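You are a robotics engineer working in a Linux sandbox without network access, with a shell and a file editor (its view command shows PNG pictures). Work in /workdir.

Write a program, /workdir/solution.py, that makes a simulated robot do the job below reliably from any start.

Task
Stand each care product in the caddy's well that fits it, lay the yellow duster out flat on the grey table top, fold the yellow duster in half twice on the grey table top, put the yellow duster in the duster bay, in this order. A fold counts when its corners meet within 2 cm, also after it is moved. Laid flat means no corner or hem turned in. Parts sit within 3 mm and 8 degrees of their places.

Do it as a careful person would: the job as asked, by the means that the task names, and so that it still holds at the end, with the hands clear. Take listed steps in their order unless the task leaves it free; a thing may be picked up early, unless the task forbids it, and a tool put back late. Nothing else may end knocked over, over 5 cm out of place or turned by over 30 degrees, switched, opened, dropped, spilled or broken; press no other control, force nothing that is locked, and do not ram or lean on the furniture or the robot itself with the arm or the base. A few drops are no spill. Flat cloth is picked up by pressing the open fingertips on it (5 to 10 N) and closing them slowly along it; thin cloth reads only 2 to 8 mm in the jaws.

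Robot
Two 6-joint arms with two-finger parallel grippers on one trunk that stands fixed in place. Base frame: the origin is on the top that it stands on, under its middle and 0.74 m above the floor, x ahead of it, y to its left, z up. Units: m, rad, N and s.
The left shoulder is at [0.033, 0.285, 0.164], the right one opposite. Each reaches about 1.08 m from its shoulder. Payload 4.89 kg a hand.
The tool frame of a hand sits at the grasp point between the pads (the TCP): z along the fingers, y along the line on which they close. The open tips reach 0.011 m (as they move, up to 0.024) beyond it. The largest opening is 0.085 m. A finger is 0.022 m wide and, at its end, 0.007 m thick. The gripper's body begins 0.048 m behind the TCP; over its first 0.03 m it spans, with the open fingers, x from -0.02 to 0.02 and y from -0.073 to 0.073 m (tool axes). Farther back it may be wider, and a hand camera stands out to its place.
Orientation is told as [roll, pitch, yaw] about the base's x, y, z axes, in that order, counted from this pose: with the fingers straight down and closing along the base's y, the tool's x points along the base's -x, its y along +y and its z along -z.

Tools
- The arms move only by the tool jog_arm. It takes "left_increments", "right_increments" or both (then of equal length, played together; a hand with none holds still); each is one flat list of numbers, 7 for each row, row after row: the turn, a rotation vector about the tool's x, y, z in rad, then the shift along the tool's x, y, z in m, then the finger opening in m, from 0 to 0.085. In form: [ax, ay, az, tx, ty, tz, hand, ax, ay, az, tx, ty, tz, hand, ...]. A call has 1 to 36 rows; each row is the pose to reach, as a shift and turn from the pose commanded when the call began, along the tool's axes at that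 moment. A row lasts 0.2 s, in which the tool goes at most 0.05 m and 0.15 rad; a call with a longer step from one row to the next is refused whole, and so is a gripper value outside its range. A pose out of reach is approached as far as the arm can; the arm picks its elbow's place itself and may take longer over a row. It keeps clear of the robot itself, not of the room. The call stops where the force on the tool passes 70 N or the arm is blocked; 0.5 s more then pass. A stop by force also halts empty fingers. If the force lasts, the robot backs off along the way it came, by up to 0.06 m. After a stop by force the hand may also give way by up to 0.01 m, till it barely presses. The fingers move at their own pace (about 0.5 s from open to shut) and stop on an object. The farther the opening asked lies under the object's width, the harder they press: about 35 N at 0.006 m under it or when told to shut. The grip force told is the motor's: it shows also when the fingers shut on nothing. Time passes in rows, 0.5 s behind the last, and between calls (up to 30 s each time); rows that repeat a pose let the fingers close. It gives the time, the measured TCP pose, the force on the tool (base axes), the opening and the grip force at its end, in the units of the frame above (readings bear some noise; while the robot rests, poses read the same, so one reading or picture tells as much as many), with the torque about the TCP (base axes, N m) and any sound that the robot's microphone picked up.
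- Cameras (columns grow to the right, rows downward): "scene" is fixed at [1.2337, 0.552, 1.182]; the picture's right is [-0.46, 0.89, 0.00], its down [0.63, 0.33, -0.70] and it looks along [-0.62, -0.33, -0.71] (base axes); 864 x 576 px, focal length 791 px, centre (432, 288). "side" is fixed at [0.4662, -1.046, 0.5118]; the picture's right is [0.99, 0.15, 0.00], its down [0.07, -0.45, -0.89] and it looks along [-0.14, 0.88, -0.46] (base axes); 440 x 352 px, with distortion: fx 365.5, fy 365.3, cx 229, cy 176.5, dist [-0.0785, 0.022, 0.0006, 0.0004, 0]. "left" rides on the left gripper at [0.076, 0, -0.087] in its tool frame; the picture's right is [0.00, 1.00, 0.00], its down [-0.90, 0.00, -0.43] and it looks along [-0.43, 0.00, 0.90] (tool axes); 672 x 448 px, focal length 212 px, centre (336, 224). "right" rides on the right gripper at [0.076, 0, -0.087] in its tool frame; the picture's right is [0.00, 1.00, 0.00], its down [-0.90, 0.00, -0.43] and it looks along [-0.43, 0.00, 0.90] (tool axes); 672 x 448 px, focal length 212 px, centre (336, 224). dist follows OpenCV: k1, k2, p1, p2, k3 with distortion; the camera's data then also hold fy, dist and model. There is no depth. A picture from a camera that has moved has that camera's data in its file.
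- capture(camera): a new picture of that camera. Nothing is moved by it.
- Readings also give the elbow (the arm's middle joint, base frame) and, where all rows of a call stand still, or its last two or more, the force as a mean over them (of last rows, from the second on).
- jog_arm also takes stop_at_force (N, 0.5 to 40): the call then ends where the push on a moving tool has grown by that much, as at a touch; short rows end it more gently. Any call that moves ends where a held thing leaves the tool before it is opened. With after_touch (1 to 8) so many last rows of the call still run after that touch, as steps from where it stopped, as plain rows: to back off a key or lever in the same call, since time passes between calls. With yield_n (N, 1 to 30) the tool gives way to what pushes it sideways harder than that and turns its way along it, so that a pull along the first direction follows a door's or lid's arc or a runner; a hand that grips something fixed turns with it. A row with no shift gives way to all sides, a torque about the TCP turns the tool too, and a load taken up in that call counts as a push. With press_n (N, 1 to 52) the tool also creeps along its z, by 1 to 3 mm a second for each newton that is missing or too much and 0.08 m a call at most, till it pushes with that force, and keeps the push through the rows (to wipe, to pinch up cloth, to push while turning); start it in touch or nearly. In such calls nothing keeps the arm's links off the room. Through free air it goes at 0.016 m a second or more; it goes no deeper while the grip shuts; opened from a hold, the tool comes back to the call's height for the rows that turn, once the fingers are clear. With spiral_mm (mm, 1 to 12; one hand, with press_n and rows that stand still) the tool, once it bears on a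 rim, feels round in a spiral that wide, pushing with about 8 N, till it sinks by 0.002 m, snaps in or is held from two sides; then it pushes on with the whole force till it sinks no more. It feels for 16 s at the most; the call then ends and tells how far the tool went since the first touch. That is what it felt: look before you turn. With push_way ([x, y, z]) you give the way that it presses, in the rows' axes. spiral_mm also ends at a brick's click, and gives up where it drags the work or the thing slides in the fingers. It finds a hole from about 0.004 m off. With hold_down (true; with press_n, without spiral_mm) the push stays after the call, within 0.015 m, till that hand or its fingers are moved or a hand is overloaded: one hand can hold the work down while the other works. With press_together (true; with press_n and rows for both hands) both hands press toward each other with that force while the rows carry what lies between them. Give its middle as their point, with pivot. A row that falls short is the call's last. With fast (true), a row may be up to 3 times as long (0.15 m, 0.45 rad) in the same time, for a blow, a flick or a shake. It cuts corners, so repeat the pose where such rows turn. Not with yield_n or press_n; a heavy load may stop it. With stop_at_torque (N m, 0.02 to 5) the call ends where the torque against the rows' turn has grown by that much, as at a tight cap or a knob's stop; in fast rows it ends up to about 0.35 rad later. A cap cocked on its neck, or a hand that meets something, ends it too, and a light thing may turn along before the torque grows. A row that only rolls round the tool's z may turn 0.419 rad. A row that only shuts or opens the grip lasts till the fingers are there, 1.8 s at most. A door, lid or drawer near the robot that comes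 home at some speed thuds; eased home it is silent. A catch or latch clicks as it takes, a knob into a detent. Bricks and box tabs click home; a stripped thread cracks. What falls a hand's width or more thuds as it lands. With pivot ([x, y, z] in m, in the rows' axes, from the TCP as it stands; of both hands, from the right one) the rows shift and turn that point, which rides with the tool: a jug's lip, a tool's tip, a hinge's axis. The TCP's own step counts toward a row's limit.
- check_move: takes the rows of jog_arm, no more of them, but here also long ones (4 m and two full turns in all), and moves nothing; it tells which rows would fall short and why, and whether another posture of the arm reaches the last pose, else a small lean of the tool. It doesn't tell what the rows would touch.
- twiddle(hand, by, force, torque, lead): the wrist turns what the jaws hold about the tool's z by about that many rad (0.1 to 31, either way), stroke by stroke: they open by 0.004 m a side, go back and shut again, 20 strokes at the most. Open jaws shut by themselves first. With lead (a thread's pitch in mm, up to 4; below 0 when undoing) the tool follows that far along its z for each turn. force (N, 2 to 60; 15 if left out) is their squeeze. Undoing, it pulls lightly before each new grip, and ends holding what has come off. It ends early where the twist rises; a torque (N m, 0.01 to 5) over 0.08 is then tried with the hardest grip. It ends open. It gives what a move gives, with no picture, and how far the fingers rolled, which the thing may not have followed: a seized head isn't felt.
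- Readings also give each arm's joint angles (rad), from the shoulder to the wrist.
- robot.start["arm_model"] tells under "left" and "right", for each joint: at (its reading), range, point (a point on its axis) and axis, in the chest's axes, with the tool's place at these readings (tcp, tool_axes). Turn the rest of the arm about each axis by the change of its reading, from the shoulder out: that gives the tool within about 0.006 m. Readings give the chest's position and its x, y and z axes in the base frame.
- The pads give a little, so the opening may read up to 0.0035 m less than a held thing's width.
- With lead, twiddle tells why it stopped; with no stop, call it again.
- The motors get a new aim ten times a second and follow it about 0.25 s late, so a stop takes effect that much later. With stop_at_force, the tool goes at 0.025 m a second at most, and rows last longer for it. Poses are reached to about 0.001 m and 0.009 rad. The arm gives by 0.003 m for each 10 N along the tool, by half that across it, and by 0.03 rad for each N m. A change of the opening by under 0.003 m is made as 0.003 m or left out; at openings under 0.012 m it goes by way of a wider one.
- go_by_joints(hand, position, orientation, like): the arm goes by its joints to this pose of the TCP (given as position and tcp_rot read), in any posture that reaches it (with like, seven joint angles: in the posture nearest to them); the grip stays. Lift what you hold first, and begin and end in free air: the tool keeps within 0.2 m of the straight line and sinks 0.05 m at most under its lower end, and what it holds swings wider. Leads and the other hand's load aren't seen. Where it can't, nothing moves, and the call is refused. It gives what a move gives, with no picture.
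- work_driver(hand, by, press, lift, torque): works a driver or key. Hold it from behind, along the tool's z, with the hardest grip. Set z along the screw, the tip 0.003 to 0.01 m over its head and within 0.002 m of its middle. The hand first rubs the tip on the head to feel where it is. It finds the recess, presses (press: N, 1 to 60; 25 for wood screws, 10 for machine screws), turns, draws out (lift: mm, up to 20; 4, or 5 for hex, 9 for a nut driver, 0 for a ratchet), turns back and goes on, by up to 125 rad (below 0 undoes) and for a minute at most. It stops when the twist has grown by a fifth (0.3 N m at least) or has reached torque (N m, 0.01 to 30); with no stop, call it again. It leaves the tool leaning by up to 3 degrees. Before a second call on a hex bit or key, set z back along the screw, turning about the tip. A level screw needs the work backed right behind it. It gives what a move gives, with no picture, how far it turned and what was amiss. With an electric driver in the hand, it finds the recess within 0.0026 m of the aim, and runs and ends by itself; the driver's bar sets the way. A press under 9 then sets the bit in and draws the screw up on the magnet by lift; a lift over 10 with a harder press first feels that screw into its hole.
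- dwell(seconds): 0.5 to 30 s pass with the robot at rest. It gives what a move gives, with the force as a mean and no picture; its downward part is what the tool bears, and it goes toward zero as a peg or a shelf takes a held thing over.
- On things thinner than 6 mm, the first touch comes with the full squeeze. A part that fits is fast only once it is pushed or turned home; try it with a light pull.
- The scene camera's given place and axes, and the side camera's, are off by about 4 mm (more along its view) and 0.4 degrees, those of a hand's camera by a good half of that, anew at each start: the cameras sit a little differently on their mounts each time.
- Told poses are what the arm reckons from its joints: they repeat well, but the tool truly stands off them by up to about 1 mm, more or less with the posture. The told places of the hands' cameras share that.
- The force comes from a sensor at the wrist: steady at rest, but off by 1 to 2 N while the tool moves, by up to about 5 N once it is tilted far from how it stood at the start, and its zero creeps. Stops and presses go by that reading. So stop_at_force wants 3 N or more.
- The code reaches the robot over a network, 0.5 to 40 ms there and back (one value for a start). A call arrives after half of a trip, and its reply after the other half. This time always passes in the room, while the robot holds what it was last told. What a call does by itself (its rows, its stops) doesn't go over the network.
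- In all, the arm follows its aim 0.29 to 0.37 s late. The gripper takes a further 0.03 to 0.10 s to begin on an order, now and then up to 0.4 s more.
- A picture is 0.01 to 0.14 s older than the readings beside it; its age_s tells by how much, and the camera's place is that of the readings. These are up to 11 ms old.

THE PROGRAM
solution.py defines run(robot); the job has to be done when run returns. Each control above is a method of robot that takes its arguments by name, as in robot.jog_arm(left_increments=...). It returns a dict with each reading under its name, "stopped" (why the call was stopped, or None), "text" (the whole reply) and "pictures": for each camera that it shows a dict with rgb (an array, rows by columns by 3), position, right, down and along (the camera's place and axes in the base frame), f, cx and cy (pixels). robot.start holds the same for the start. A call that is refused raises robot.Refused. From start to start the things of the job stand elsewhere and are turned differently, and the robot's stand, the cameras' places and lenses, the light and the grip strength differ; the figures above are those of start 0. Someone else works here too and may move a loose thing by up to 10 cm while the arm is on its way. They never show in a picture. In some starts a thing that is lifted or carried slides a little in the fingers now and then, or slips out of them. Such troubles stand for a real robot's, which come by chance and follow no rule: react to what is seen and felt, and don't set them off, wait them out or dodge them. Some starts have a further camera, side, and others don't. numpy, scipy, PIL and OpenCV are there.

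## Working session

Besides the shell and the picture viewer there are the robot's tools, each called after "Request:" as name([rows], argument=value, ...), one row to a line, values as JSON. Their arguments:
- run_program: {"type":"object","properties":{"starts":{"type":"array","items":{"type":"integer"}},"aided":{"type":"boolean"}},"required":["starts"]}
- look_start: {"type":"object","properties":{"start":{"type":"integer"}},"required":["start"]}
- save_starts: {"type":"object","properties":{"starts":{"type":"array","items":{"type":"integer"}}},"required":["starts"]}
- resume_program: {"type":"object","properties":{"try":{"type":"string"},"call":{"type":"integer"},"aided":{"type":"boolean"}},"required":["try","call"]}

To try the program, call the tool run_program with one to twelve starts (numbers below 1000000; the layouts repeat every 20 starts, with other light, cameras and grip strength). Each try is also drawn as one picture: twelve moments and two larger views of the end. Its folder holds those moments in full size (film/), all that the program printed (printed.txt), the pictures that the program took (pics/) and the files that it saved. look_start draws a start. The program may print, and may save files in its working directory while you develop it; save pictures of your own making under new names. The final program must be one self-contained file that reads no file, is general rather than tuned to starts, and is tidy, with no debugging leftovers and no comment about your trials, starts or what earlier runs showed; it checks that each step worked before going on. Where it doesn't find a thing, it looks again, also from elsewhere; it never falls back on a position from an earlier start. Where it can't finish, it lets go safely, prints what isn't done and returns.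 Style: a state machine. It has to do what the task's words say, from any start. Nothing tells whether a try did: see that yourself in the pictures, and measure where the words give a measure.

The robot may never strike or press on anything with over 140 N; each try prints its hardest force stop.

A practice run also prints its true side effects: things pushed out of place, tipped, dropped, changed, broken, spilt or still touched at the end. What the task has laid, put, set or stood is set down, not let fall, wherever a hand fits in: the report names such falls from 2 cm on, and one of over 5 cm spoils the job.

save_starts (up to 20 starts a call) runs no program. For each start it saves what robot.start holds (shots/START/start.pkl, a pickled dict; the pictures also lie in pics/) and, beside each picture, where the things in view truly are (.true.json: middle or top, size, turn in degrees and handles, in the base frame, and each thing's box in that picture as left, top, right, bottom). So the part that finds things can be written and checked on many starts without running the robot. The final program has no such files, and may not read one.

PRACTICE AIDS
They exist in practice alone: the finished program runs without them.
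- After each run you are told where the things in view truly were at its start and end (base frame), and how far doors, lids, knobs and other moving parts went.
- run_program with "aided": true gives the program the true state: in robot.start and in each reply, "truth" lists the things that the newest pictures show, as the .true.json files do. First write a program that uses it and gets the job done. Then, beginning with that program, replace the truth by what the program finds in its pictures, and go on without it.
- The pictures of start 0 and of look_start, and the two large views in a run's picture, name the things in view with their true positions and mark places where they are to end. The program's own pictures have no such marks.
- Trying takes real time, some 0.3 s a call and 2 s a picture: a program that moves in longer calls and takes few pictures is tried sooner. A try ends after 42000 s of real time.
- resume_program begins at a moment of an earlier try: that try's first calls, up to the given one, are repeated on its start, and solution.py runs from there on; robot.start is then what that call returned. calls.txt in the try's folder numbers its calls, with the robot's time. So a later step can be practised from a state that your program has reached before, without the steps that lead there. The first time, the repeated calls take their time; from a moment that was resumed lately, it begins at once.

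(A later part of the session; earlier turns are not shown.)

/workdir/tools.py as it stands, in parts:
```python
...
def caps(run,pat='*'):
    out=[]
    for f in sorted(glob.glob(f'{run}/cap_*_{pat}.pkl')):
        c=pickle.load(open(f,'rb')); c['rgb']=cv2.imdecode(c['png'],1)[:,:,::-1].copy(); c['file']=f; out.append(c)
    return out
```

```bash
cd /workdir; cat src/40_pictures.py src/44_outline.py src/50_plan.py src/55_pinch.py
```

```text
# ---------------------------------------------------------------- pictures


class Picture:
    """A hand camera's picture, with the table's grey as its white and the arms masked."""

    def __init__(self, shot, arms, mount=np.zeros(6)):
        self.shot = shot
        self.focal, self.centre = shot["f"], np.array([shot["cx"], shot["cy"]]) - 0.5
        self.remount(mount)
        rgb = np.asarray(shot["rgb"], np.float32) + 2
        self.size = rgb.shape[1::-1]
        columns, rows = np.meshgrid(*(np.arange(1.5, n, 4) for n in self.size))
        pixels = np.stack([columns, rows], -1)
        hidden = self.covered(self.rays(pixels), arms)
        self.free = cv2.resize(np.float32(~hidden), self.size) > 0.75
        self.colour = rgb / self.table_grey(rgb[2::4, 2::4], self.on_plane(pixels, 0.0), ~hidden)

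    def remount(self, mount):
        """Set the camera's place and axes, corrected by a turn and a shift in its own frame."""
        told = np.array([self.shot[key] for key in ("right", "down", "along")])
        self.axes = Rotation.from_rotvec(mount[:3]).as_matrix() @ told
        self.place = self.shot["position"] + mount[3:] @ told

    def covered(self, rays, balls):
        centres, radii = balls[0] - self.place, balls[1]
        reach = dot(centres, centres) - radii ** 2
        ahead = (reach > 0.02 ** 2) & (centres @ self.axes[2] > 0)
        return (np.float32(rays) @ np.float32(centres[ahead] / np.sqrt(reach[ahead, None])).T > 1).any(-1)

    @staticmethod
    def table_grey(rgb, places, free):
        dull = rgb.min(-1) > 0.68 * rgb.max(-1)
        near = (np.abs(places[..., 0] - 0.28) < 0.25) & (np.abs(places[..., 1]) < 0.55)
        samples = rgb[free & dull & near & (rgb.mean(-1) > 60)]
        return np.median(samples if len(samples) > 200 else rgb[free], 0)

    def project(self, points):
        local = (points - self.place) @ self.axes.T
        return self.centre + self.focal * local[..., :2] / np.maximum(local[..., 2:], 1e-3)

    def rays(self, pixels):
        return unit(at_height((pixels - self.centre) / self.focal, 1.0) @ self.axes)

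    def on_plane(self, pixels, z):
        rays = self.rays(pixels)
        return self.place + rays * ((self.place[2] - z) / np.maximum(-rays[..., 2:], 1e-3))

    def sample(self, pixels):
        """The colours at these pixels, and whether they can be seen."""
        shape = pixels.shape[:-1]
        flat = np.float32(pixels).reshape(-1, 2)
        padded = np.resize(flat, (-(-len(flat) // 1024), 1024, 2))
        colour = cv2.remap(self.colour, padded, None, cv2.INTER_LINEAR).reshape(-1, 3)
        free = cv2.remap(np.float32(self.free), padded, None, cv2.INTER_LINEAR).ravel() > 0.99
        return colour[:len(flat)].reshape(shape + (3,)), free[:len(flat)].reshape(shape)


def yellowness(colour):
    return 1 - colour[..., 2] / np.maximum(colour[..., :2].max(-1), 0.05)


# ---------------------------------------------------------------- seeing the duster

SIDE = 0.30
MAP_CORNER, MAP_CELL, MAP_SHAPE = np.array([0.0, -0.66]), 0.0015, (440, 880)
MAP = MAP_CORNER + MAP_CELL * np.stack(np.indices(MAP_SHAPE), -1)


def disc(radius):
    size = 2 * round(radius / MAP_CELL) + 1
    return cv2.getStructuringElement(cv2.MORPH_ELLIPSE, (size, size))


@dataclass
class Corner:
    """A corner of an outline with its two edges, as directions and straight lengths."""
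    place: np.ndarray
    edges: np.ndarray
    lengths: np.ndarray

    @property
    def angle(self):
        return math.acos(np.clip(self.edges[0] @ self.edges[1], -1, 1))

    @property
    def inward(self):
        return unit(self.edges.sum(0))


class Outline:
    """The duster's outline on the table, counterclockwise in even steps."""
    STEP = 0.002

    def __init__(self, mask, unseen):
        contour = max(cv2.findContours(np.uint8(mask), cv2.RETR_EXTERNAL, cv2.CHAIN_APPROX_NONE)[0], key=len)
        cells = contour[:, 0, ::-1]
        line = ndimage.gaussian_filter1d(MAP_CORNER + MAP_CELL * cells, 1.0, axis=0, mode="wrap")
        line = np.vstack([line, line[:1]])
        way = np.concatenate([[0], np.cumsum(norm(np.diff(line, axis=0)))])
        steps = np.arange(0, way[-1], self.STEP)
        self.points = np.stack([np.interp(steps, way, line[:, k]) for k in range(2)], -1)
        if dot(across(self.points), np.roll(self.points, -1, 0)).sum() < 0:
            self.points = self.points[::-1]
        self.area = mask.sum() * MAP_CELL ** 2
        self.middle = MAP[mask].mean(0)
        self.cut = cv2.dilate(np.uint8(unseen), disc(0.004))[tuple(cells.T)].mean()
        self.corners = self.find_corners()

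    def run(self, index, first, last):
        """The points from first to last (m) along the outline, counted from one of them."""
        steps = np.arange(round(abs(first) / self.STEP), round(abs(last) / self.STEP) + 1)
        return self.points[(index + int(np.sign(last)) * steps) % len(self.points)]

    def edge(self, index, way):
        """The straight edge that leaves a point: a point on it, its direction and its length."""
        near = self.run(index, 0.008, way * 0.04)
        heading = unit(near[-4:].mean(0) - near[:4].mean(0))
        points = self.run(index, 0.0, way * 1.6 * SIDE)
        chords = unit(points[5:] - points[0])
        bulge = np.tril(np.abs(across(chords) @ (points[5:] - points[0]).T)).max(1)
        bent = np.flatnonzero(bulge > 0.004 + 0.035 * norm(points[5:] - points[0]))
        end = points[5:][bent[0] - 1 if len(bent) else -1]
        return near.mean(0), heading, norm(end - points[0])

    def find_corners(self):
        reach = round(0.016 / self.STEP)
        ahead, behind = (np.roll(self.points, k, 0) - self.points for k in (-reach, reach))
        bend = wrap(bearing(ahead) - bearing(-behind))
        peaks = (bend == ndimage.maximum_filter1d(bend, 2 * reach + 1, mode="wrap")) & (bend > 0.5)
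        corners = []
        for index in np.flatnonzero(peaks):
            (a, u, m), (b, v, n) = self.edge(index, 1), self.edge(index, -1)
            place = self.points[index]
            if abs(across(u) @ v) > 0.5:
                crossing = a + u * (across(b - a) @ v) / (across(u) @ v)
                place = crossing if norm(crossing - place) < 0.006 else place
            corners.append(Corner(place, np.array([u, v]), np.array([m, n])))
        return corners

    def extent(self, heading):
        along = self.points @ heading
        return along.min(), along.max()

    def ends(self):
        """The two points of the outline that lie farthest apart."""
        spans = norm(self.points[:, None] - self.points)
        return self.points[list(np.unravel_index(spans.argmax(), spans.shape))]

    def corner_near(self, place):
        return min(self.corners, key=lambda corner: norm(corner.place - place))


class TableMap:
    """Finds the duster from above, and remembers the yellow paint marks that it must ignore."""

    def __init__(self):
        self.marks = np.zeros(MAP_SHAPE, bool)

    def outline(self, picture, ignored, z=0.002):
        colour, free = picture.sample(picture.project(at_height(MAP, z)))
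        free &= ~ignored
        yellow = free & (yellowness(colour) > 0.33) & (colour[..., 0] > 0.3)
        yellow = cv2.morphologyEx(np.uint8(yellow), cv2.MORPH_OPEN, disc(0.0015)) > 0
        labels, count = ndimage.label(yellow & ~self.marks)
        sizes = np.bincount(labels.ravel(), (yellowness(colour) > 0.42).ravel())[1:]
        if not count or sizes.max() * MAP_CELL ** 2 < 0.005:
            return None
        cloth = ndimage.binary_fill_holes(labels == 1 + sizes.argmax())
        apart = free & (cv2.dilate(np.uint8(cloth), disc(0.02)) == 0)
        self.marks[apart] = cv2.dilate(np.uint8(yellow & apart), disc(0.003))[apart] > 0
        cloth |= yellow & self.marks & (cv2.morphologyEx(np.uint8(cloth), cv2.MORPH_CLOSE, disc(0.12)) > 0)
        return Outline(cloth, ~free)


# ---------------------------------------------------------------- planning the grips

PARKED = {"left": make_pose([0.50, 0.50, 0.40]), "right": make_pose([0.50, -0.50, 0.40])}
PITCHES = (0.0, 0.26, -0.2, 0.45, -0.35, 0.7, 0.95)
PAD_INSET, PICK_PLAY, PLACE_PLAY = 0.010, 0.028, 0.010
CARRY_FOOT = 0.135


def hold_pose(product, yaw, pitch):
    """The pose in which the pads lie on a standing product at its grip height."""
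    kind = product.kind
    pose = make_pose(product.point(kind.grip_height), yaw, pitch)
    pose[..., :3] -= (tip_length(kind.width) - PAD_INSET) * tool_axes(pose)[..., 2]
    return pose


def best_hold(hands, hand, product, pitch, play, things):
    """The best (cost, pose) for holding a standing product from above, or None."""
    arm, kind = hands.arm[hand], product.kind
    yaws = product.turn + np.arange(4) * math.pi / 2 if kind.square else np.arange(24) * math.pi / 12
    poses = arm.unwound(hold_pose(product, yaws, pitch))
    opening = min(OPEN, kind.width + play)
    rises = (0.0, 0.025, 0.05, CARRY_FOOT - product.foot[2])
    column = np.array([moved(poses, (0, 0, rise)) for rise in rises])
    gaps = hands.gap(hand, column, opening, things, PARKED[OTHER[hand]]).min(0)
    costs = (np.maximum(0.014 - gaps, 0) * 150 + 0.15 * np.abs(poses[:, 3]) + 2.0 * abs(pitch)
             + np.where(gaps < 0.002, np.inf, 0))
    best = np.argmin(costs)
    return (costs[best], poses[best]) if np.isfinite(costs[best]) else None


def plan_transfer(hands, product, seat, things):
    """The (cost, hand, pick pose, place pose) that takes a product to a seat, or None."""
    plans = []
    for pitch, hand in itertools.product(PITCHES, HANDS):
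        if plans and min(plan[0] for plan in plans) < 4.0 * abs(pitch):
            continue
        pick = best_hold(hands, hand, product, pitch, PICK_PLAY, things)
        place = pick and best_hold(hands, hand, seat, pitch, PLACE_PLAY, things)
        if place:
            change = 0.0 if norm(hands.aim[OTHER[hand]] - PARKED[OTHER[hand]]) < 0.05 else 0.4
            plans.append((pick[0] + place[0] + change, hand, pick[1], place[1]))
    return min(plans, key=lambda plan: plan[0], default=None)


# ---------------------------------------------------------------- carrying cloth

PINCH_OPENING, PINCH_FORCE, HOVER = 0.035, 7.0, 0.07
TIP = tip_length(0.0)
CLOTH_IN_JAWS = 0.0007


@dataclass
class Pinch:
    """Cloth is swept along the line `inward` against a finger that stands at `place`.

    The way lists the fingertips' stations as (x, y, z, turn). The turn counts from
    the pinch. The hand leans sideways by `lean`, so that both tips stay level.
    """
    place: np.ndarray
    inward: np.ndarray
    lean: float = 0.0
    opening: float = PINCH_OPENING
    way: np.ndarray = None

    def poses(self, arm, flipped):
        """The hand's poses: above the cloth, on it, closed, and along the way."""
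        first = self.place - self.inward * self.opening / 2
        stations = np.vstack([[*first, HOVER, 0], [*first, 0, 0], [*self.place, 0, 0], self.way])
        side = 1 if flipped else -1
        poses = make_pose(stations[:, :3], bearing(self.inward) + side * math.pi / 2 + stations[:, 3], side * self.lean)
        poses[:, :3] -= TIP * tool_axes(poses)[..., 2]
        poses[:, 3] += arm.unwound(poses[0])[3] - poses[0, 3]
        return poses


def turned(v, angle):
    return v * math.cos(angle) + across(v) * math.sin(angle)


def with_way(pinches, stations, stretch=0.0):
    """The pinches, led as one rigid pair whose middle passes these (x, y, z, turn)."""
    middle = np.mean([pinch.place for pinch in pinches], 0)
    led = []
    for pinch in pinches:
        offset = pinch.place - middle + unit(pinch.place - middle) * stretch / 2
        way = [[*(turned(offset, turn) + (x, y)), z, turn] for x, y, z, turn in stations]
        led.append(replace(pinch, way=np.array(way)))
    return led


def plan_pinches(hands, pinches, things):
    """The (cost, {hand: (pinch, poses)}) that carries out these pinches best, or None."""
    options = {}
    for hand, index, flipped in itertools.product(HANDS, range(len(pinches)), (False, True)):
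        poses = pinches[index].poses(hands.arm[hand], flipped)
        body = hands.arm[hand].body(np.linspace(poses[:-1], poses[1:], 3, axis=1)[:, 1:], pinches[index].opening)
        balls = whole(body)
        gap = np.minimum(own_gap(body) - OWN_MARGIN, room_gap(balls, things)).min()
        if gap > 0:
            cost = 0.2 * np.abs(poses[:, 3]).mean() + norm(poses[:, :2] - hands.arm[hand].foot[:2]).mean()
            options[hand, index, flipped] = (cost, gap, balls, poses)
    plans = []
    for keys in itertools.combinations(options, len(pinches)):
        if len({key[0] for key in keys}) == len({key[1] for key in keys}) == len(pinches):
            costs, gaps, balls, poses = zip(*(options[key] for key in keys))
            idle = OTHER[keys[0][0]]
            other = balls[1] if len(keys) > 1 else whole(hands.body(idle, PARKED[idle]))
            gap = min(*gaps, ball_gap(balls[0], other).min() - ARMS_MARGIN)
            if gap > 0:
                plan = {key[0]: (pinches[key[1]], way) for key, way in zip(keys, poses)}
                plans.append((sum(costs) + 100 * max(0.015 - gap, 0), plan))
    return min(plans, key=lambda plan: plan[0], default=None)
```

```bash
cd /workdir; cat exp/cdev.py exp/c2.py exp/m2.py; cat looks.py close.py show.py tools.py
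```

```text
import pickle, time, os, re, glob
LOGF=open('log.txt','a')
def log(H,*a):
    s=' '.join(['[%.1f]'%H.reading['time']]+[str(np.round(x,4).tolist() if isinstance(x,(np.ndarray,float)) else x) for x in a])
    LOGF.write(s+'\n'); LOGF.flush()
TRUTH={}; _n=[0]
def snap(H,cam,tag):
    r=H.call('capture',camera=cam); p=dict(r['pictures'][cam]); _n[0]+=1
    for t in r.get('truth') or []: TRUTH[t['name']]=t
    arms=joined(*(whole(H.arm[h].body(H.pose(h),min(max(H.width(h),0),OPEN))) for h in HANDS))
    p.update(cam=cam,tag=tag,truth=dict(TRUTH),poses={h:H.pose(h) for h in HANDS},widths={h:H.width(h) for h in HANDS},time=H.reading['time'],arms=arms)
    p['png']=cv2.imencode('.png',p['rgb'][:,:,::-1])[1]; q=dict(p); del q['rgb']
    pickle.dump(q,open('cap_%03d_%s.pkl'%(_n[0],tag.replace(' ','_')),'wb'))
    d=TRUTH.get('yellow duster',{}); log(H,'snap',_n[0],cam,tag,d.get('own_corners'),d.get('lies_open'),d.get('top_z'))
    return p
class Wrapped:
    def __init__(s,robot):
        s.r=robot; s.Refused=robot.Refused; s.start=dict(robot.start)
        k=int(re.findall(r'start(\d+)',os.getcwd())[-1])
        o=pickle.load(open('/workdir/shots/%d/start.pkl'%(k%20),'rb'))
        for key in o:
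            if key not in s.start: s.start[key]=o[key]
    def __getattr__(s,n): return getattr(s.r,n)
V=dict(w=.035,rows=8,style='perp',fold2='one',carry='mid',shake=False,brush=False,kite='hem',arc=.8,edge=.005,wait=False)
def setup(robot):
    global H,TM
    H=Hands(Wrapped(robot)); TM=TableMap()
    for t in robot.start.get('truth') or []: TRUTH[t['name']]=t
    if 'grey table top' not in TRUTH: snap(H,'scene','scene')
    room(TRUTH['grey table top']['top'])
def room(top):
    global cad,things,ymid,right_side,front
    cad=Caddy(np.array(top[:2])+[0.03,0.33],0.0)
    things=[cad]+[cad.seat(k) for k in KINDS]
    right_side=cad.place[1]-.11; front=cad.place[0]+.27; ymid=min(0,right_side-.22)
def both(goals,openings=None):
    goals={h:H.arm[h].unwound(g) for h,g in goals.items()}
    n=max(row_count(H.aim[h],g,.02) for h,g in goals.items())
    L={h:np.linspace(H.aim[h],goals.get(h,H.aim[h]),n+1) for h in HANDS}
    if min(H.gap(h,L[h],H.opening[h],things,L[OTHER[h]]).min() for h in HANDS)>0: return H.go(goals,openings=openings)
    log(H,'one by one')
    order=sorted(goals,key=lambda h:H.route(h,H.aim[h],goals[h],things) is None)
    if H.route(order[0],H.aim[order[0]],goals[order[0]],things) is None:
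        for h in sorted(HANDS,key=lambda h:H.route(h,H.aim[h],PARKED[h],things) is None): H.travel(h,PARKED[h],things)
    for h in order: H.travel(h,goals[h],things,(openings or {}).get(h))
def look(tag,at,z=.40):
    both({'right':make_pose([max(at[0]+.01,.34),at[1]-.05,z]),'left':make_pose([.42,max(at[1]+.33,.25),.40])},{h:OPEN for h in HANDS})
    snap(H,'left',tag+' L')
    p=snap(H,'right',tag); P=Picture(p,p['arms'])
    o=TM.outline(P,cad.distance(at_height(MAP,0.02))<.012)
    if o: log(H,'outline area %.3f cut %.2f'%(o.area/SIDE**2,o.cut),box(o)[1].round(3),[(k.place.round(3).tolist(),round(math.degrees(k.angle)),k.lengths.round(2).tolist()) for k in o.corners])
    return o
def box(o):
    r=cv2.minAreaRect(np.float32(o.points)); b=np.array(cv2.boxPoints(r),float)
    if across(b[1]-b[0])@(b[2]-b[1])<0: b=b[::-1]
    return b,np.array(r[1])
def shots(plan,tag):
    for h in plan: snap(H,h,tag)
def choose(options,tag):
    t=time.time(); best=None
    for c,p in sorted(options,key=lambda o:o[0]):
        if best and c+.5>best[0]-len(p)*.45: break
        pl=plan_pinches(H,p,things)
        if pl and (not best or pl[0]+c<best[0]): best=(pl[0]+c,pl[1],c)
    if not best: raise Trouble('no plan '+tag)
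    log(H,'plan',tag,best[0],best[2],time.time()-t,{h:(p[0].place.round(3).tolist(),p[1][[2,-1]].round(3).tolist()) for h,p in best[1].items()})
    return best[1]
def take(plan,tag):
    op={h:p[0].opening for h,p in plan.items()}
    both({h:plan[h][1][0] if h in plan else PARKED[h] for h in HANDS},op); shots(plan,tag+' hover')
    H.go({h:moved(p[1][1],(0,0,.005+.005*abs(p[0].lean))) for h,p in plan.items()})
    n=V['rows']; t0=H.reading['time']
    s=H.play({h:np.array([moved(H.aim[h],(p[1][2]-p[1][1])[:3]*f) for f in np.r_[0,np.linspace(0,1,n+1),1]]) for h,p in plan.items()},{h:np.r_[op[h],np.linspace(op[h],0,n+1),0] for h in plan},press_n=PINCH_FORCE)
    log(H,'pinched',tag,H.reading['time']-t0,s,[(H.width(h),H.reading[h+'_gripper_force'],(H.pose(h)-plan[h][1][2])[:3].round(4).tolist(),H.reading[h+'_wrist_force']) for h in plan])
    shots(plan,tag+' pinched')
def carry(plan,a,b,tag,step=.03):
    s=H.move({h:p[1][3:][a:b] for h,p in plan.items()},step)
    log(H,'carried',tag,s,[(H.width(h),H.reading[h+'_gripper_force'],H.reading[h+'_wrist_force'],(H.pose(h)-H.aim[h])[:3].round(4).tolist()) for h in plan])
    shots(plan,tag); snap(H,'scene',tag)
def release(plan,tag,w=.04):
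    H.grip({h:w for h in plan}); shots(plan,tag+' open')
    H.go({h:moved(H.aim[h],(0,0,.07)) for h in plan}); shots(plan,tag+' up')
    return np.mean([H.aim[h][:2] for h in plan],0)
def cornerness(k): return min(k.lengths.min(),.06)+.2*min(k.lengths.max(),.12)-.15*abs(k.angle-math.pi/2)
def lay(pinches,body,heading,end,run,depth,floor=0.0,stretch=0.0,limit=9,brush=False):
    m=np.mean([p.place for p in pinches],0); t=wrap(bearing(heading)-bearing(-body)); t=np.clip(t,-limit,limit); s=end-run*heading; top=floor+depth+.05
    S=[[*m,.09,0],[*(m+s)/2,(top+.09)/2+.04,t/2],[*s,top,t]]
    if brush: S+=[[*(s+.02*heading),floor+depth,t],[*(s+.10*heading),floor+depth-.04,t]]
    S+=[[*end,floor+.004,t]]
    return abs(t),with_way(pinches,S,stretch)
def tip_pinch(place,inward): return Pinch(place+(V['w']+V['edge'])*inward,inward,opening=V['w'])
def hang_options(k):
    p=tip_pinch(k.place,k.inward); O=[]
    for x in (front-.17,front-.13):
        for y0 in (right_side-.09,right_side-.14):
            t,P=lay([p],k.inward,np.array([0,-1.]),np.array([x,y0-.50]),.50,.44,limit=1.6,brush=V['brush']); O.append((len(O)*.2,P))
    return O
def hang(k):
    plan=choose(hang_options(k),'hang'); take(plan,'hang'); carry(plan,0,3,'hang hanging',.045)
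    if V['shake']:
        H.play({h:np.array([moved(H.aim[h],(0,0,d)) for d in (.07,0,.07,0,0,0,0)]) for h in plan},fast=True); snap(H,'scene','shaken')
    carry(plan,3,None,'hang laid'); a=release(plan,'hang')
    return a+(0,.17),a
def pair_options(pinches,body,depth,flip=False):
    O=[]
    for i,y in enumerate((ymid,ymid-.04,ymid+.03,ymid-.09,ymid-.14)):
        for j,run in enumerate((.35,.32,.29)):
            for sgn in (-1,1):
                for b in ((body,-body) if flip else (body,)):
                    t,P=lay(pinches,b,np.array([sgn,0.]),np.array([front-.30 if sgn<0 else front-.055,y]),run,depth,stretch=.003,brush=V['brush'])
                    if t<2.1: O.append((.3*i+.5*j+.5*t+.1*(sgn>0),P))
    return O
def two(pinches,body,depth,tag,flip=False):
    plan=choose(pair_options(pinches,body,depth,flip),tag); take(plan,tag)
    carry(plan,0,3,tag+' hanging',.04); carry(plan,3,None,tag+' laid'); m=release(plan,tag)
    return np.array([front-.2,m[1]]),None
def kite(o,tip):
    A=o.points[np.argmin(norm(o.points-tip-.03*unit(tip-o.middle)))]; d=norm(o.points-A); axis=unit(o.middle-A)
    C=o.corner_near(o.points[d.argmax()]); j=np.argmax(C.lengths)
    log(H,'kite',A,d.max(),C)
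    if V['kite']=='hem' and d.max()>.385 and abs(C.angle-math.pi/2)<.3 and C.lengths[j]>.07:
        n=unit(C.inward-(C.inward@C.edges[j])*C.edges[j]); P=tip_pinch(C.place+min(C.lengths[j]-.02,.10)*C.edges[j],n)
    else:
        side=np.where(d>min(.29,d.max()-.03),np.abs((o.points-A)@across(axis)),-1); i=side.argmax(); q=o.points[i]
        near=MAP[(norm(MAP-q)<.05)]; near=near[::7]; inside=np.array([cv2.pointPolygonTest(np.float32(o.points),tuple(map(float,x)),False)>0 for x in near])
        P=tip_pinch(q,unit(near[inside].mean(0)-q))
    a=tip_pinch(A,axis)
    return two([a,P],across(a.place-P.place),.28,'kite',True)
def hems(o):
    R=[]
    for a,b in itertools.permutations(o.corners,2):
        u=unit(b.place-a.place); L=norm(b.place-a.place)
        out=-((o.points-a.place)@across(u)).min()
        e=sorted(abs(k.angle-math.pi/2) for k in (a,b))
        R.append((abs(L-SIDE+.005)/.015+e[0]/.15+e[1]/.5+max(out-.004,0)/.01+(np.arccos(np.clip(a.edges[0]@u,-1,1))+np.arccos(np.clip(-b.edges[1]@u,-1,1)))/.3,a,b))
    return min(R,key=lambda r:r[0]) if R else (99,None,None)
def corner_pinch(place,along,body,diag,lean=0.0):
    if diag is not None: return tip_pinch(place,diag)
    return replace(tip_pinch(place+.017*along,body),lean=lean)
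def spread(A,B):
    u=unit(B.place-A.place); body=across(u)
    P=[corner_pinch(k.place,s*u,body,k.inward if V['style']=='diag' or k.angle<1.2 else None) for k,s in ((A,1),(B,-1))]
    return two(P,body,SIDE-.03,'spread')
def flat(o):
    b,size=box(o); miss=max(norm(o.points-c).min() for c in b)
    log(H,'flat?',size,o.area/size.prod(),miss)
    return size.min()>SIDE-.015 and o.area>.955*size.prod() and miss<.014
def fold_options(b,edges,hands2,style):
    O=[]
    for i in edges:
        a0,a1,c1,c0=np.roll(b,-i,0); u=unit(a1-a0); body=across(u); depth=(c0+c1-a0-a1)@body/2
        leans=(0.0,) if norm(a1-a0)>.2 or not hands2 else (.25,.4,.6)
        for lean in leans:
            if hands2: P=[corner_pinch(k,s*u,body,unit(body+s*u) if style=='diag' else None,s*lean) for k,s in ((a0,1),(a1,-1))]
            else: P=[tip_pinch((a0+a1)/2,body)]
            m=np.mean([p.place for p in P],0); r=depth/2-(m-a0)@body
            S=[[*(m+body*r*(1-math.cos(t))),.002+.006*t/math.pi+V['arc']*r*math.sin(t),0] for t in np.linspace(0,math.pi,9)[1:]]
            O.append((lean,with_way(P,S)))
    return O
def fold(b,edges,hands2,style,tag):
    plan=choose(fold_options(b,edges,hands2,style),tag); take(plan,tag)
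    carry(plan,0,4,tag+' mid'); carry(plan,4,None,tag+' laid',.02); release(plan,tag)
    return unit(np.sum([p[0].inward for p in plan.values()],0))
def stow_options(b,d1,d2):
    m=b.mean(0); K=b[np.argmax(b@(d1+d2))]; M=b[np.argmax(b@(d2-d1))]; O=[]; bay=cad.to_base([*BAY_MIDDLE,0])[:2]
    n=unit(across(M-K)); n=n*np.sign(n@(m-K))
    for k in range(4):
        hd=direction(cad.turn+k*math.pi/2+(math.pi/4 if V['carry']=='K' else 0))
        for lean in ((.25,.4,.6) if V['carry']=='two' else (0,)):
            if V['carry']=='K': body=unit(m-K); P=[tip_pinch(K,body)]; run=.19
            elif V['carry']=='mid': body=n; P=[tip_pinch((K+M)/2,n)]; run=.135
            else:
                body=n; u=unit(M-K); s0=np.sign(across(u)@n); P=[corner_pinch(k_,s*u,n,None,s*s0*lean) for k_,s in ((K,1),(M,-1))]; run=.135
            off=(m-np.mean([p.place for p in P],0))@body
            t,Q=lay(P,body,hd,bay+hd*off,run,run-.01,floor=BAY_FLOOR+.003)
            for q in Q: q.way[0,2]=run; q.way[1,2]=q.way[2,2]=run+.08
            O.append((.3*t+lean+.5*(1-hd[0]),Q))
    return O
def errors(tag):
    c=np.array(TRUTH['yellow duster']['own_corners']); D=norm(c[:,None]-c)
    log(H,'RESULT',tag,'pairs',np.sort(D[np.triu_indices(4,1)]).round(3),'open',TRUTH['yellow duster']['lies_open'],'top',TRUTH['yellow duster']['top_z'])
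def cloth(at=None,tip=None):
    at=np.array([.35,right_side-.2]) if at is None else at
    for n in range(6):
        o=look('look',at); errors('look%d'%n)
        if flat(o): break
        c,A,B=hems(o); log(H,'hem',c)
        if c<4: at,tip=spread(A,B)
        elif tip is not None and norm(o.points-tip).max()>.28: at,tip=kite(o,tip)
        else: at,tip=hang(max(o.corners,key=cornerness))
    else: look('look',at); errors('last'); return
    folds(o)
def folds(o):
    d1=fold(box(o)[0],range(4),True,V['style'],'fold1')
    o=look('half',o.middle+d1*.07,.30); errors('fold1'); b=box(o)[0]
    ed=[i for i in range(4) if norm(b[i]-b[(i+1)%4])<.22]
    if V['fold2']=='two' and not any(plan_pinches(H,p,things) for c,p in fold_options(b,ed,True,'perp')): V['fold2']='one'; log(H,'fallback one')
    d2=fold(b,ed,V['fold2']=='two','perp','fold2')
    o=look('quarter',o.middle+d2*.07,.25); errors('fold2')
    if V['carry']=='two' and not any(plan_pinches(H,p,things) for c,p in stow_options(box(o)[0],d1,d2)): V['carry']='K'; log(H,'fallback K')
    plan=choose(stow_options(box(o)[0],d1,d2),'stow'); take(plan,'stow')
    carry(plan,0,3,'stow hanging',.04); carry(plan,3,None,'stow laid',.02); release(plan,'stow')
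    both({'left':make_pose([front-.09,cad.place[1],.25]),'right':PARKED['right']},{h:OPEN for h in HANDS}); snap(H,'left','end'); errors('stowed')
NAMES={'beeswax tin':'beeswax tin','paint pot':'touch-up paint pot','filler stick':'wax filler stick','scratch pen':'scratch pen','glue bottle':'glue bottle','oil bottle':'oak oil bottle','wax brush':'wax brush'}
def true_product(k):
    t=TRUTH[NAMES[k.name]]
    return Product(k,at_height(t['centre'],t['foot_top_z'][0]),UP,math.radians(t['yaw']))
def products():
    th=lambda *ex:[cad]+[true_product(k) for k in KINDS if k not in ex and NAMES[k.name] in TRUTH]
    H.go({'right':np.array((.52,-.28,.26,0,.1,0)),'left':PARKED['left']}); snap(H,'right','survey')
    H.go({'right':np.array((.36,-.28,.26,0,.45,0))}); snap(H,'right','survey')
    for k in KINDS:
      for attempt in range(3):
        try:
            P=true_product(k)
            if TRUTH[NAMES[k.name]]['tilt']>10: log(H,'tipped',k.name); break
            pl=plan_transfer(H,P,cad.seat(k),th(k))
            if not pl: log(H,'no plan',k.name); break
            c,hand,a,b=pl
            if norm(H.aim[OTHER[hand]]-PARKED[OTHER[hand]])>.01: H.travel(OTHER[hand],PARKED[OTHER[hand]],th())
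            H.travel(hand,moved(a,(0,0,k.height-k.grip_height+.035)),th(),min(OPEN,k.width+PICK_PLAY)); snap(H,hand,'p hover '+k.name)
            if norm(true_product(k).foot-P.foot)>.004: continue
            H.go({hand:a},.03); H.grip({hand:k.width-.005})
            up=moved(a,(0,0,CARRY_FOOT)); top=moved(b,(0,0,BLOCK_TOP-WELL_FLOOR+.008))
            way=H.route(hand,up,moved(b,(0,0,CARRY_FOOT-.006)),th(k),a[2]+CARRY_FOOT-.007)
            if way is None: raise Trouble('no way')
            H.go({hand:[up]+way+[top]}); e=H.pose(hand)-top; snap(H,hand,'p above '+k.name)
            t=true_product(k).foot-cad.seat(k).foot; fix=np.r_[-t[:2],0] if norm(t[:2])>.0012 else np.zeros(3)
            s=H.move({hand:[moved(H.aim[hand],fix+(0,0,-.002)),moved(moved(H.aim[hand],fix),z=b[2]-.003-(t[2]-.030))]},stop_at_force=8); log(H,'insert',k.name,hand,e[:3],t,bool(s),(H.pose(hand)-b)[:3])
            if H.pose(hand)[2]-b[2]+(t[2]-.030)>.017:
                H.play({hand:[H.aim[hand]]*2},press_n=8,spiral_mm=4,push_way=(tool_axes(H.aim[hand]).T@-UP).tolist()); log(H,'spiral',(H.pose(hand)-b)[:3])
            H.grip({hand:k.width+PLACE_PLAY}); H.go({hand:moved(H.aim[hand],(0,0,.11))}); snap(H,hand,'p left '+k.name)
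            break
        except Trouble as e:
            log(H,'TROUBLE',k.name,e); H.grip({hand:OPEN}); H.move({hand:moved(H.aim[hand],z=.25)}); snap(H,hand,'p trouble '+k.name); snap(H,'scene','p trouble')
    log(H,'PRODUCTS DONE')
VARS={0:dict(),1:dict(style='diag',fold2='two',carry='K',shake=True),2:dict(w=.025,carry='K',brush=True,kite='shoulder'),3:dict(w=.045,style='diag',shake=True,brush=True,fold2='two',carry='two'),
4:dict(rows=5,kite='shoulder',shake=True,carry='K',arc=.95),6:dict(shake=True,brush=True,edge=-.004),8:dict(style='diag',brush=True,edge=.012),10:dict(fold2='two',carry='two',rows=12,kite='shoulder'),
12:dict(w=.03,edge=-.004,style='diag',carry='K',shake=True),13:dict(edge=.012,w=.025,fold2='two',arc=.65),16:dict(brush=True,carry='K',w=.045,edge=-.008),17:dict(shake=True,kite='shoulder',arc=.95,w=.03)}
def run(robot):
    V.update(VARS[int(re.findall(r'start(\d+)',os.getcwd())[-1])]); setup(robot); log(H,V)
    try: products(); cloth()
    except Exception as e:
        import traceback; log(H,traceback.format_exc()); print(repr(e)[:200])
import sys,glob,tools,cv2,numpy as np,pickle
pre=sys.argv[1]; starts=sys.argv[2].split(','); tags=sys.argv[3].split(',') if len(sys.argv)>3 else ['look','half','quarter']; n=int(sys.argv[4]) if len(sys.argv)>4 else 7
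res=float(sys.argv[5]) if len(sys.argv)>5 else .002
ims=[];lab=[]
for s in starts:
    cs=[c for t in tags for c in tools.caps(f'runs/{pre}_start{s}',t)]; cs.sort(key=lambda c:c['file']); cs=cs[:n]
    for c in cs:
        d=c['truth']['yellow duster']; m=np.array(d['centre']); x0,y0=m[0]-.23,m[1]-.26
        T=tools.rect(c,x0,x0+.46,y0,y0+.52,.002,res).copy()
        for i,p in enumerate(d['own_corners']):
            u=np.array([(p[1]-y0)/res,(p[0]-x0)/res]).round().astype(int); cv2.circle(T,tuple(u),2,(0,0,255),-1); cv2.putText(T,str(i),tuple(u+3),0,.4,(0,0,255),1)
        ims.append(T); lab.append('%s #%s %.2f'%(s,c['file'].split('cap_')[1][:3],d['lies_open']))
    for _ in range(n-len(cs)): ims.append(np.zeros((9,9,3),'u1')); lab.append('')
tools.grid(ims,n,'v/g.png',lab,1)
import sys,glob,tools,cv2,numpy as np
ims=[];lab=[]
for spec in sys.argv[2:]:
    run,rng=spec.split(':'); a,b=map(int,rng.split('-'))
    cs=[c for c in tools.caps('runs/'+run) if a<=int(c['file'].split('cap_')[1][:3])<=b and c['cam']!='scene']
    for h in ('left','right'):
      for c in cs:
        if c['cam']!=h or 'look' in c['tag']: continue
        im=c['rgb'].copy(); d=c['truth']['yellow duster']
        for i,p in enumerate(d['own_corners']):
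            u=tools.proj(c,p)
            if np.abs(u).max()<2000 and (np.array(p)-c['position'])@c['along']>0: cv2.circle(im,tuple(u.round().astype(int)),2,(0,0,255),-1); cv2.putText(im,str(i),tuple(u.round().astype(int)+3),0,.45,(0,0,255),1)
        ims.append(im[130:350,206:466]); lab.append(c['file'].split('cap_')[1][:-4]+' '+h[0])
tools.grid(ims,int(sys.argv[1]),'v/g.png',lab,1.15)
import sys,glob,tools,cv2,numpy as np
run=sorted(glob.glob('runs/'+sys.argv[1]+'*'))[0]
sel=sys.argv[2].split(',') if len(sys.argv)>2 else ['*']
cs=tools.caps(run)
def ok(c):
    n=int(c['file'].split('cap_')[1][:3])
    for s in sel:
        if s=='*': return True
        if s[0].isdigit():
            a,_,b=s.partition('-')
            if int(a)<=n<=int(b or a): return True
        elif s==c['tag'].replace(' ','_'): return True
cs=[c for c in cs if ok(c)]
ims=[]
for c in cs:
    im=c['rgb'].copy(); d=c['truth'].get('yellow duster')
    if d:
        for i,p in enumerate(d['own_corners']):
            u=tools.proj(c,p)
            if np.abs(u).max()<2000 and (np.array(p)-c['position'])@c['along']>0: cv2.circle(im,tuple(u.round().astype(int)),2,(0,0,255),-1); cv2.putText(im,str(i),tuple(u.round().astype(int)+3),0,.45,(0,0,255),1)
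    ims.append(cv2.resize(im,(672,448),interpolation=cv2.INTER_AREA))
tools.grid(ims,int(sys.argv[4]) if len(sys.argv)>4 else 3,'v/g.png',[c['file'].split('cap_')[1][:-4]+' '+c['cam'] for c in cs],float(sys.argv[3]) if len(sys.argv)>3 else .8)
import pickle, glob, json, cv2, numpy as np, os, sys
def load(run, pat='*'):
    out=[]
    for f in sorted(glob.glob(f'{run}/pics/{pat}.json')):
        if 'true' in f: continue
        c=json.load(open(f))
        for k in ('position','right','down','along'): c[k]=np.array(c[k])
        c['rgb']=cv2.imread(f[:-5]+'.png')[:,:,::-1].copy(); c['name']=os.path.basename(f)[:-5]
        out.append(c)
    return out
def grid(ims,cols,path,labels=None,scale=1.0,bgr=False):
    ims=[(i if i.ndim==3 else cv2.cvtColor(i.astype('u1'),cv2.COLOR_GRAY2BGR)) for i in ims]
    ims=[np.ascontiguousarray(i if bgr else i[:,:,::-1]).copy() for i in ims]
    if scale!=1: ims=[cv2.resize(i,None,fx=scale,fy=scale,interpolation=cv2.INTER_AREA if scale<1 else cv2.INTER_CUBIC) for i in ims]
    h=max(i.shape[0] for i in ims); w=max(i.shape[1] for i in ims)
    rows=(len(ims)+cols-1)//cols
    G=np.zeros((rows*h,cols*w,3),'u1')
    for k,i in enumerate(ims):
        if labels: cv2.putText(i,str(labels[k]),(4,16),0,.5,(0,0,255),1,cv2.LINE_AA)
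        G[k//cols*h:k//cols*h+i.shape[0],k%cols*w:k%cols*w+i.shape[1]]=i
    cv2.imwrite(path,G)
if __name__=='__main__':
    run=sorted(glob.glob('runs/'+sys.argv[1]+'*'))[0]
    sel=sys.argv[2] if len(sys.argv)>2 else '*'
    cs=[c for s in sel.split(',') for c in load(run,s)]
    cs=[c for c in cs if not c['name'].startswith('000') or sel!='*']
    cs.sort(key=lambda c:c['name'])
    sc=float(sys.argv[3]) if len(sys.argv)>3 else 1; cols=int(sys.argv[4]) if len(sys.argv)>4 else 3
    ims=[c['rgb'] if c['rgb'].shape[1]==672 else cv2.resize(c['rgb'],(672,448),interpolation=cv2.INTER_AREA) for c in cs]
    grid(ims,cols,'v/g.png',[c['name'] for c in cs],sc)
def proj(c,P):
    Q=np.asarray(P,float)-c['position']; z=Q@c['along']
    return np.stack([c['cx']+c['f']*(Q@c['right'])/z-.5,c['cy']+c['f']*(Q@c['down'])/z-.5],-1)
def rect(c,x0,x1,y0,y1,z,res):
    X,Y=np.meshgrid(np.arange(x0,x1,res),np.arange(y0,y1,res),indexing='ij')
    uv=proj(c,np.stack([X,Y,0*X+z],-1)).astype('f4')
    return cv2.remap(c['rgb'],uv[...,0],uv[...,1],cv2.INTER_CUBIC)
def caps(run,pat='*'):
    out=[]
    for f in sorted(glob.glob(f'{run}/cap_*_{pat}.pkl')):
        c=pickle.load(open(f,'rb')); c['rgb']=cv2.imdecode(c['png'],1)[:,:,::-1].copy(); c['file']=f; out.append(c)
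    return out
```

View /workdir/start0/pics/000_scene.png

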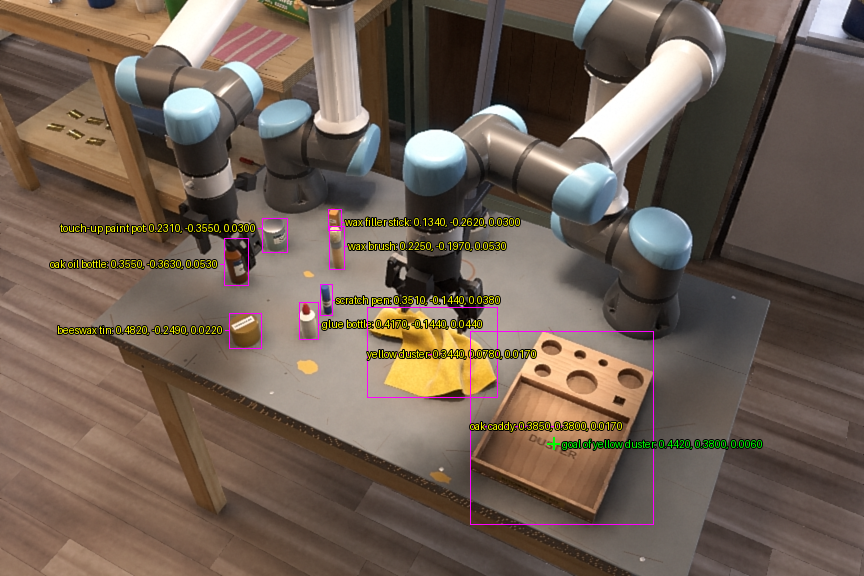

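```bash
cd /workdir; python3 looks.py 007 4,6,12,17,16 look,half,quarter 7 0.002; python3 - <<'E'
import tools,json,pickle
c=tools.caps('runs/007_start4','look')[-1]
print(c['truth']['yellow duster']); print([k for k in c['truth']])
E
ls runs/007_start4 | grep -v cap_; ls shots/0 shots/0/pics
```

```text
{'name': 'yellow duster', 'centre': [0.449, 0.112, 0.01], 'corners': [[0.557, 0.142, 0.009], [0.324, 0.177, 0.001], [0.241, 0.142, 0.015], [0.545, 0.0, 0.001]], 'top_z': 0.032, 'own_corners': [[0.243, 0.147, 0.001], [0.49, 0.187, 0.001], [0.482, -0.005, 0.001], [0.504, 0.102, 0.001]], 'lies_open': 0.41}
['oak oil bottle', 'touch-up paint pot', 'wax brush', 'scratch pen', 'beeswax tin', 'glue bottle', 'wax filler stick', 'yellow duster', 'grey table top', 'duster bay', 'oak caddy']
calls.txt
film
film.png
log.txt
pics
printed.txt
solution.py
shots/0:
pics
start.pkl

shots/0/pics:
000_left.json
000_left.png
000_left.true.json
000_right.json
000_right.png
000_right.true.json
000_scene.json
000_scene.png
000_scene.true.json
000_side.json
000_side.png
000_side.true.json
```

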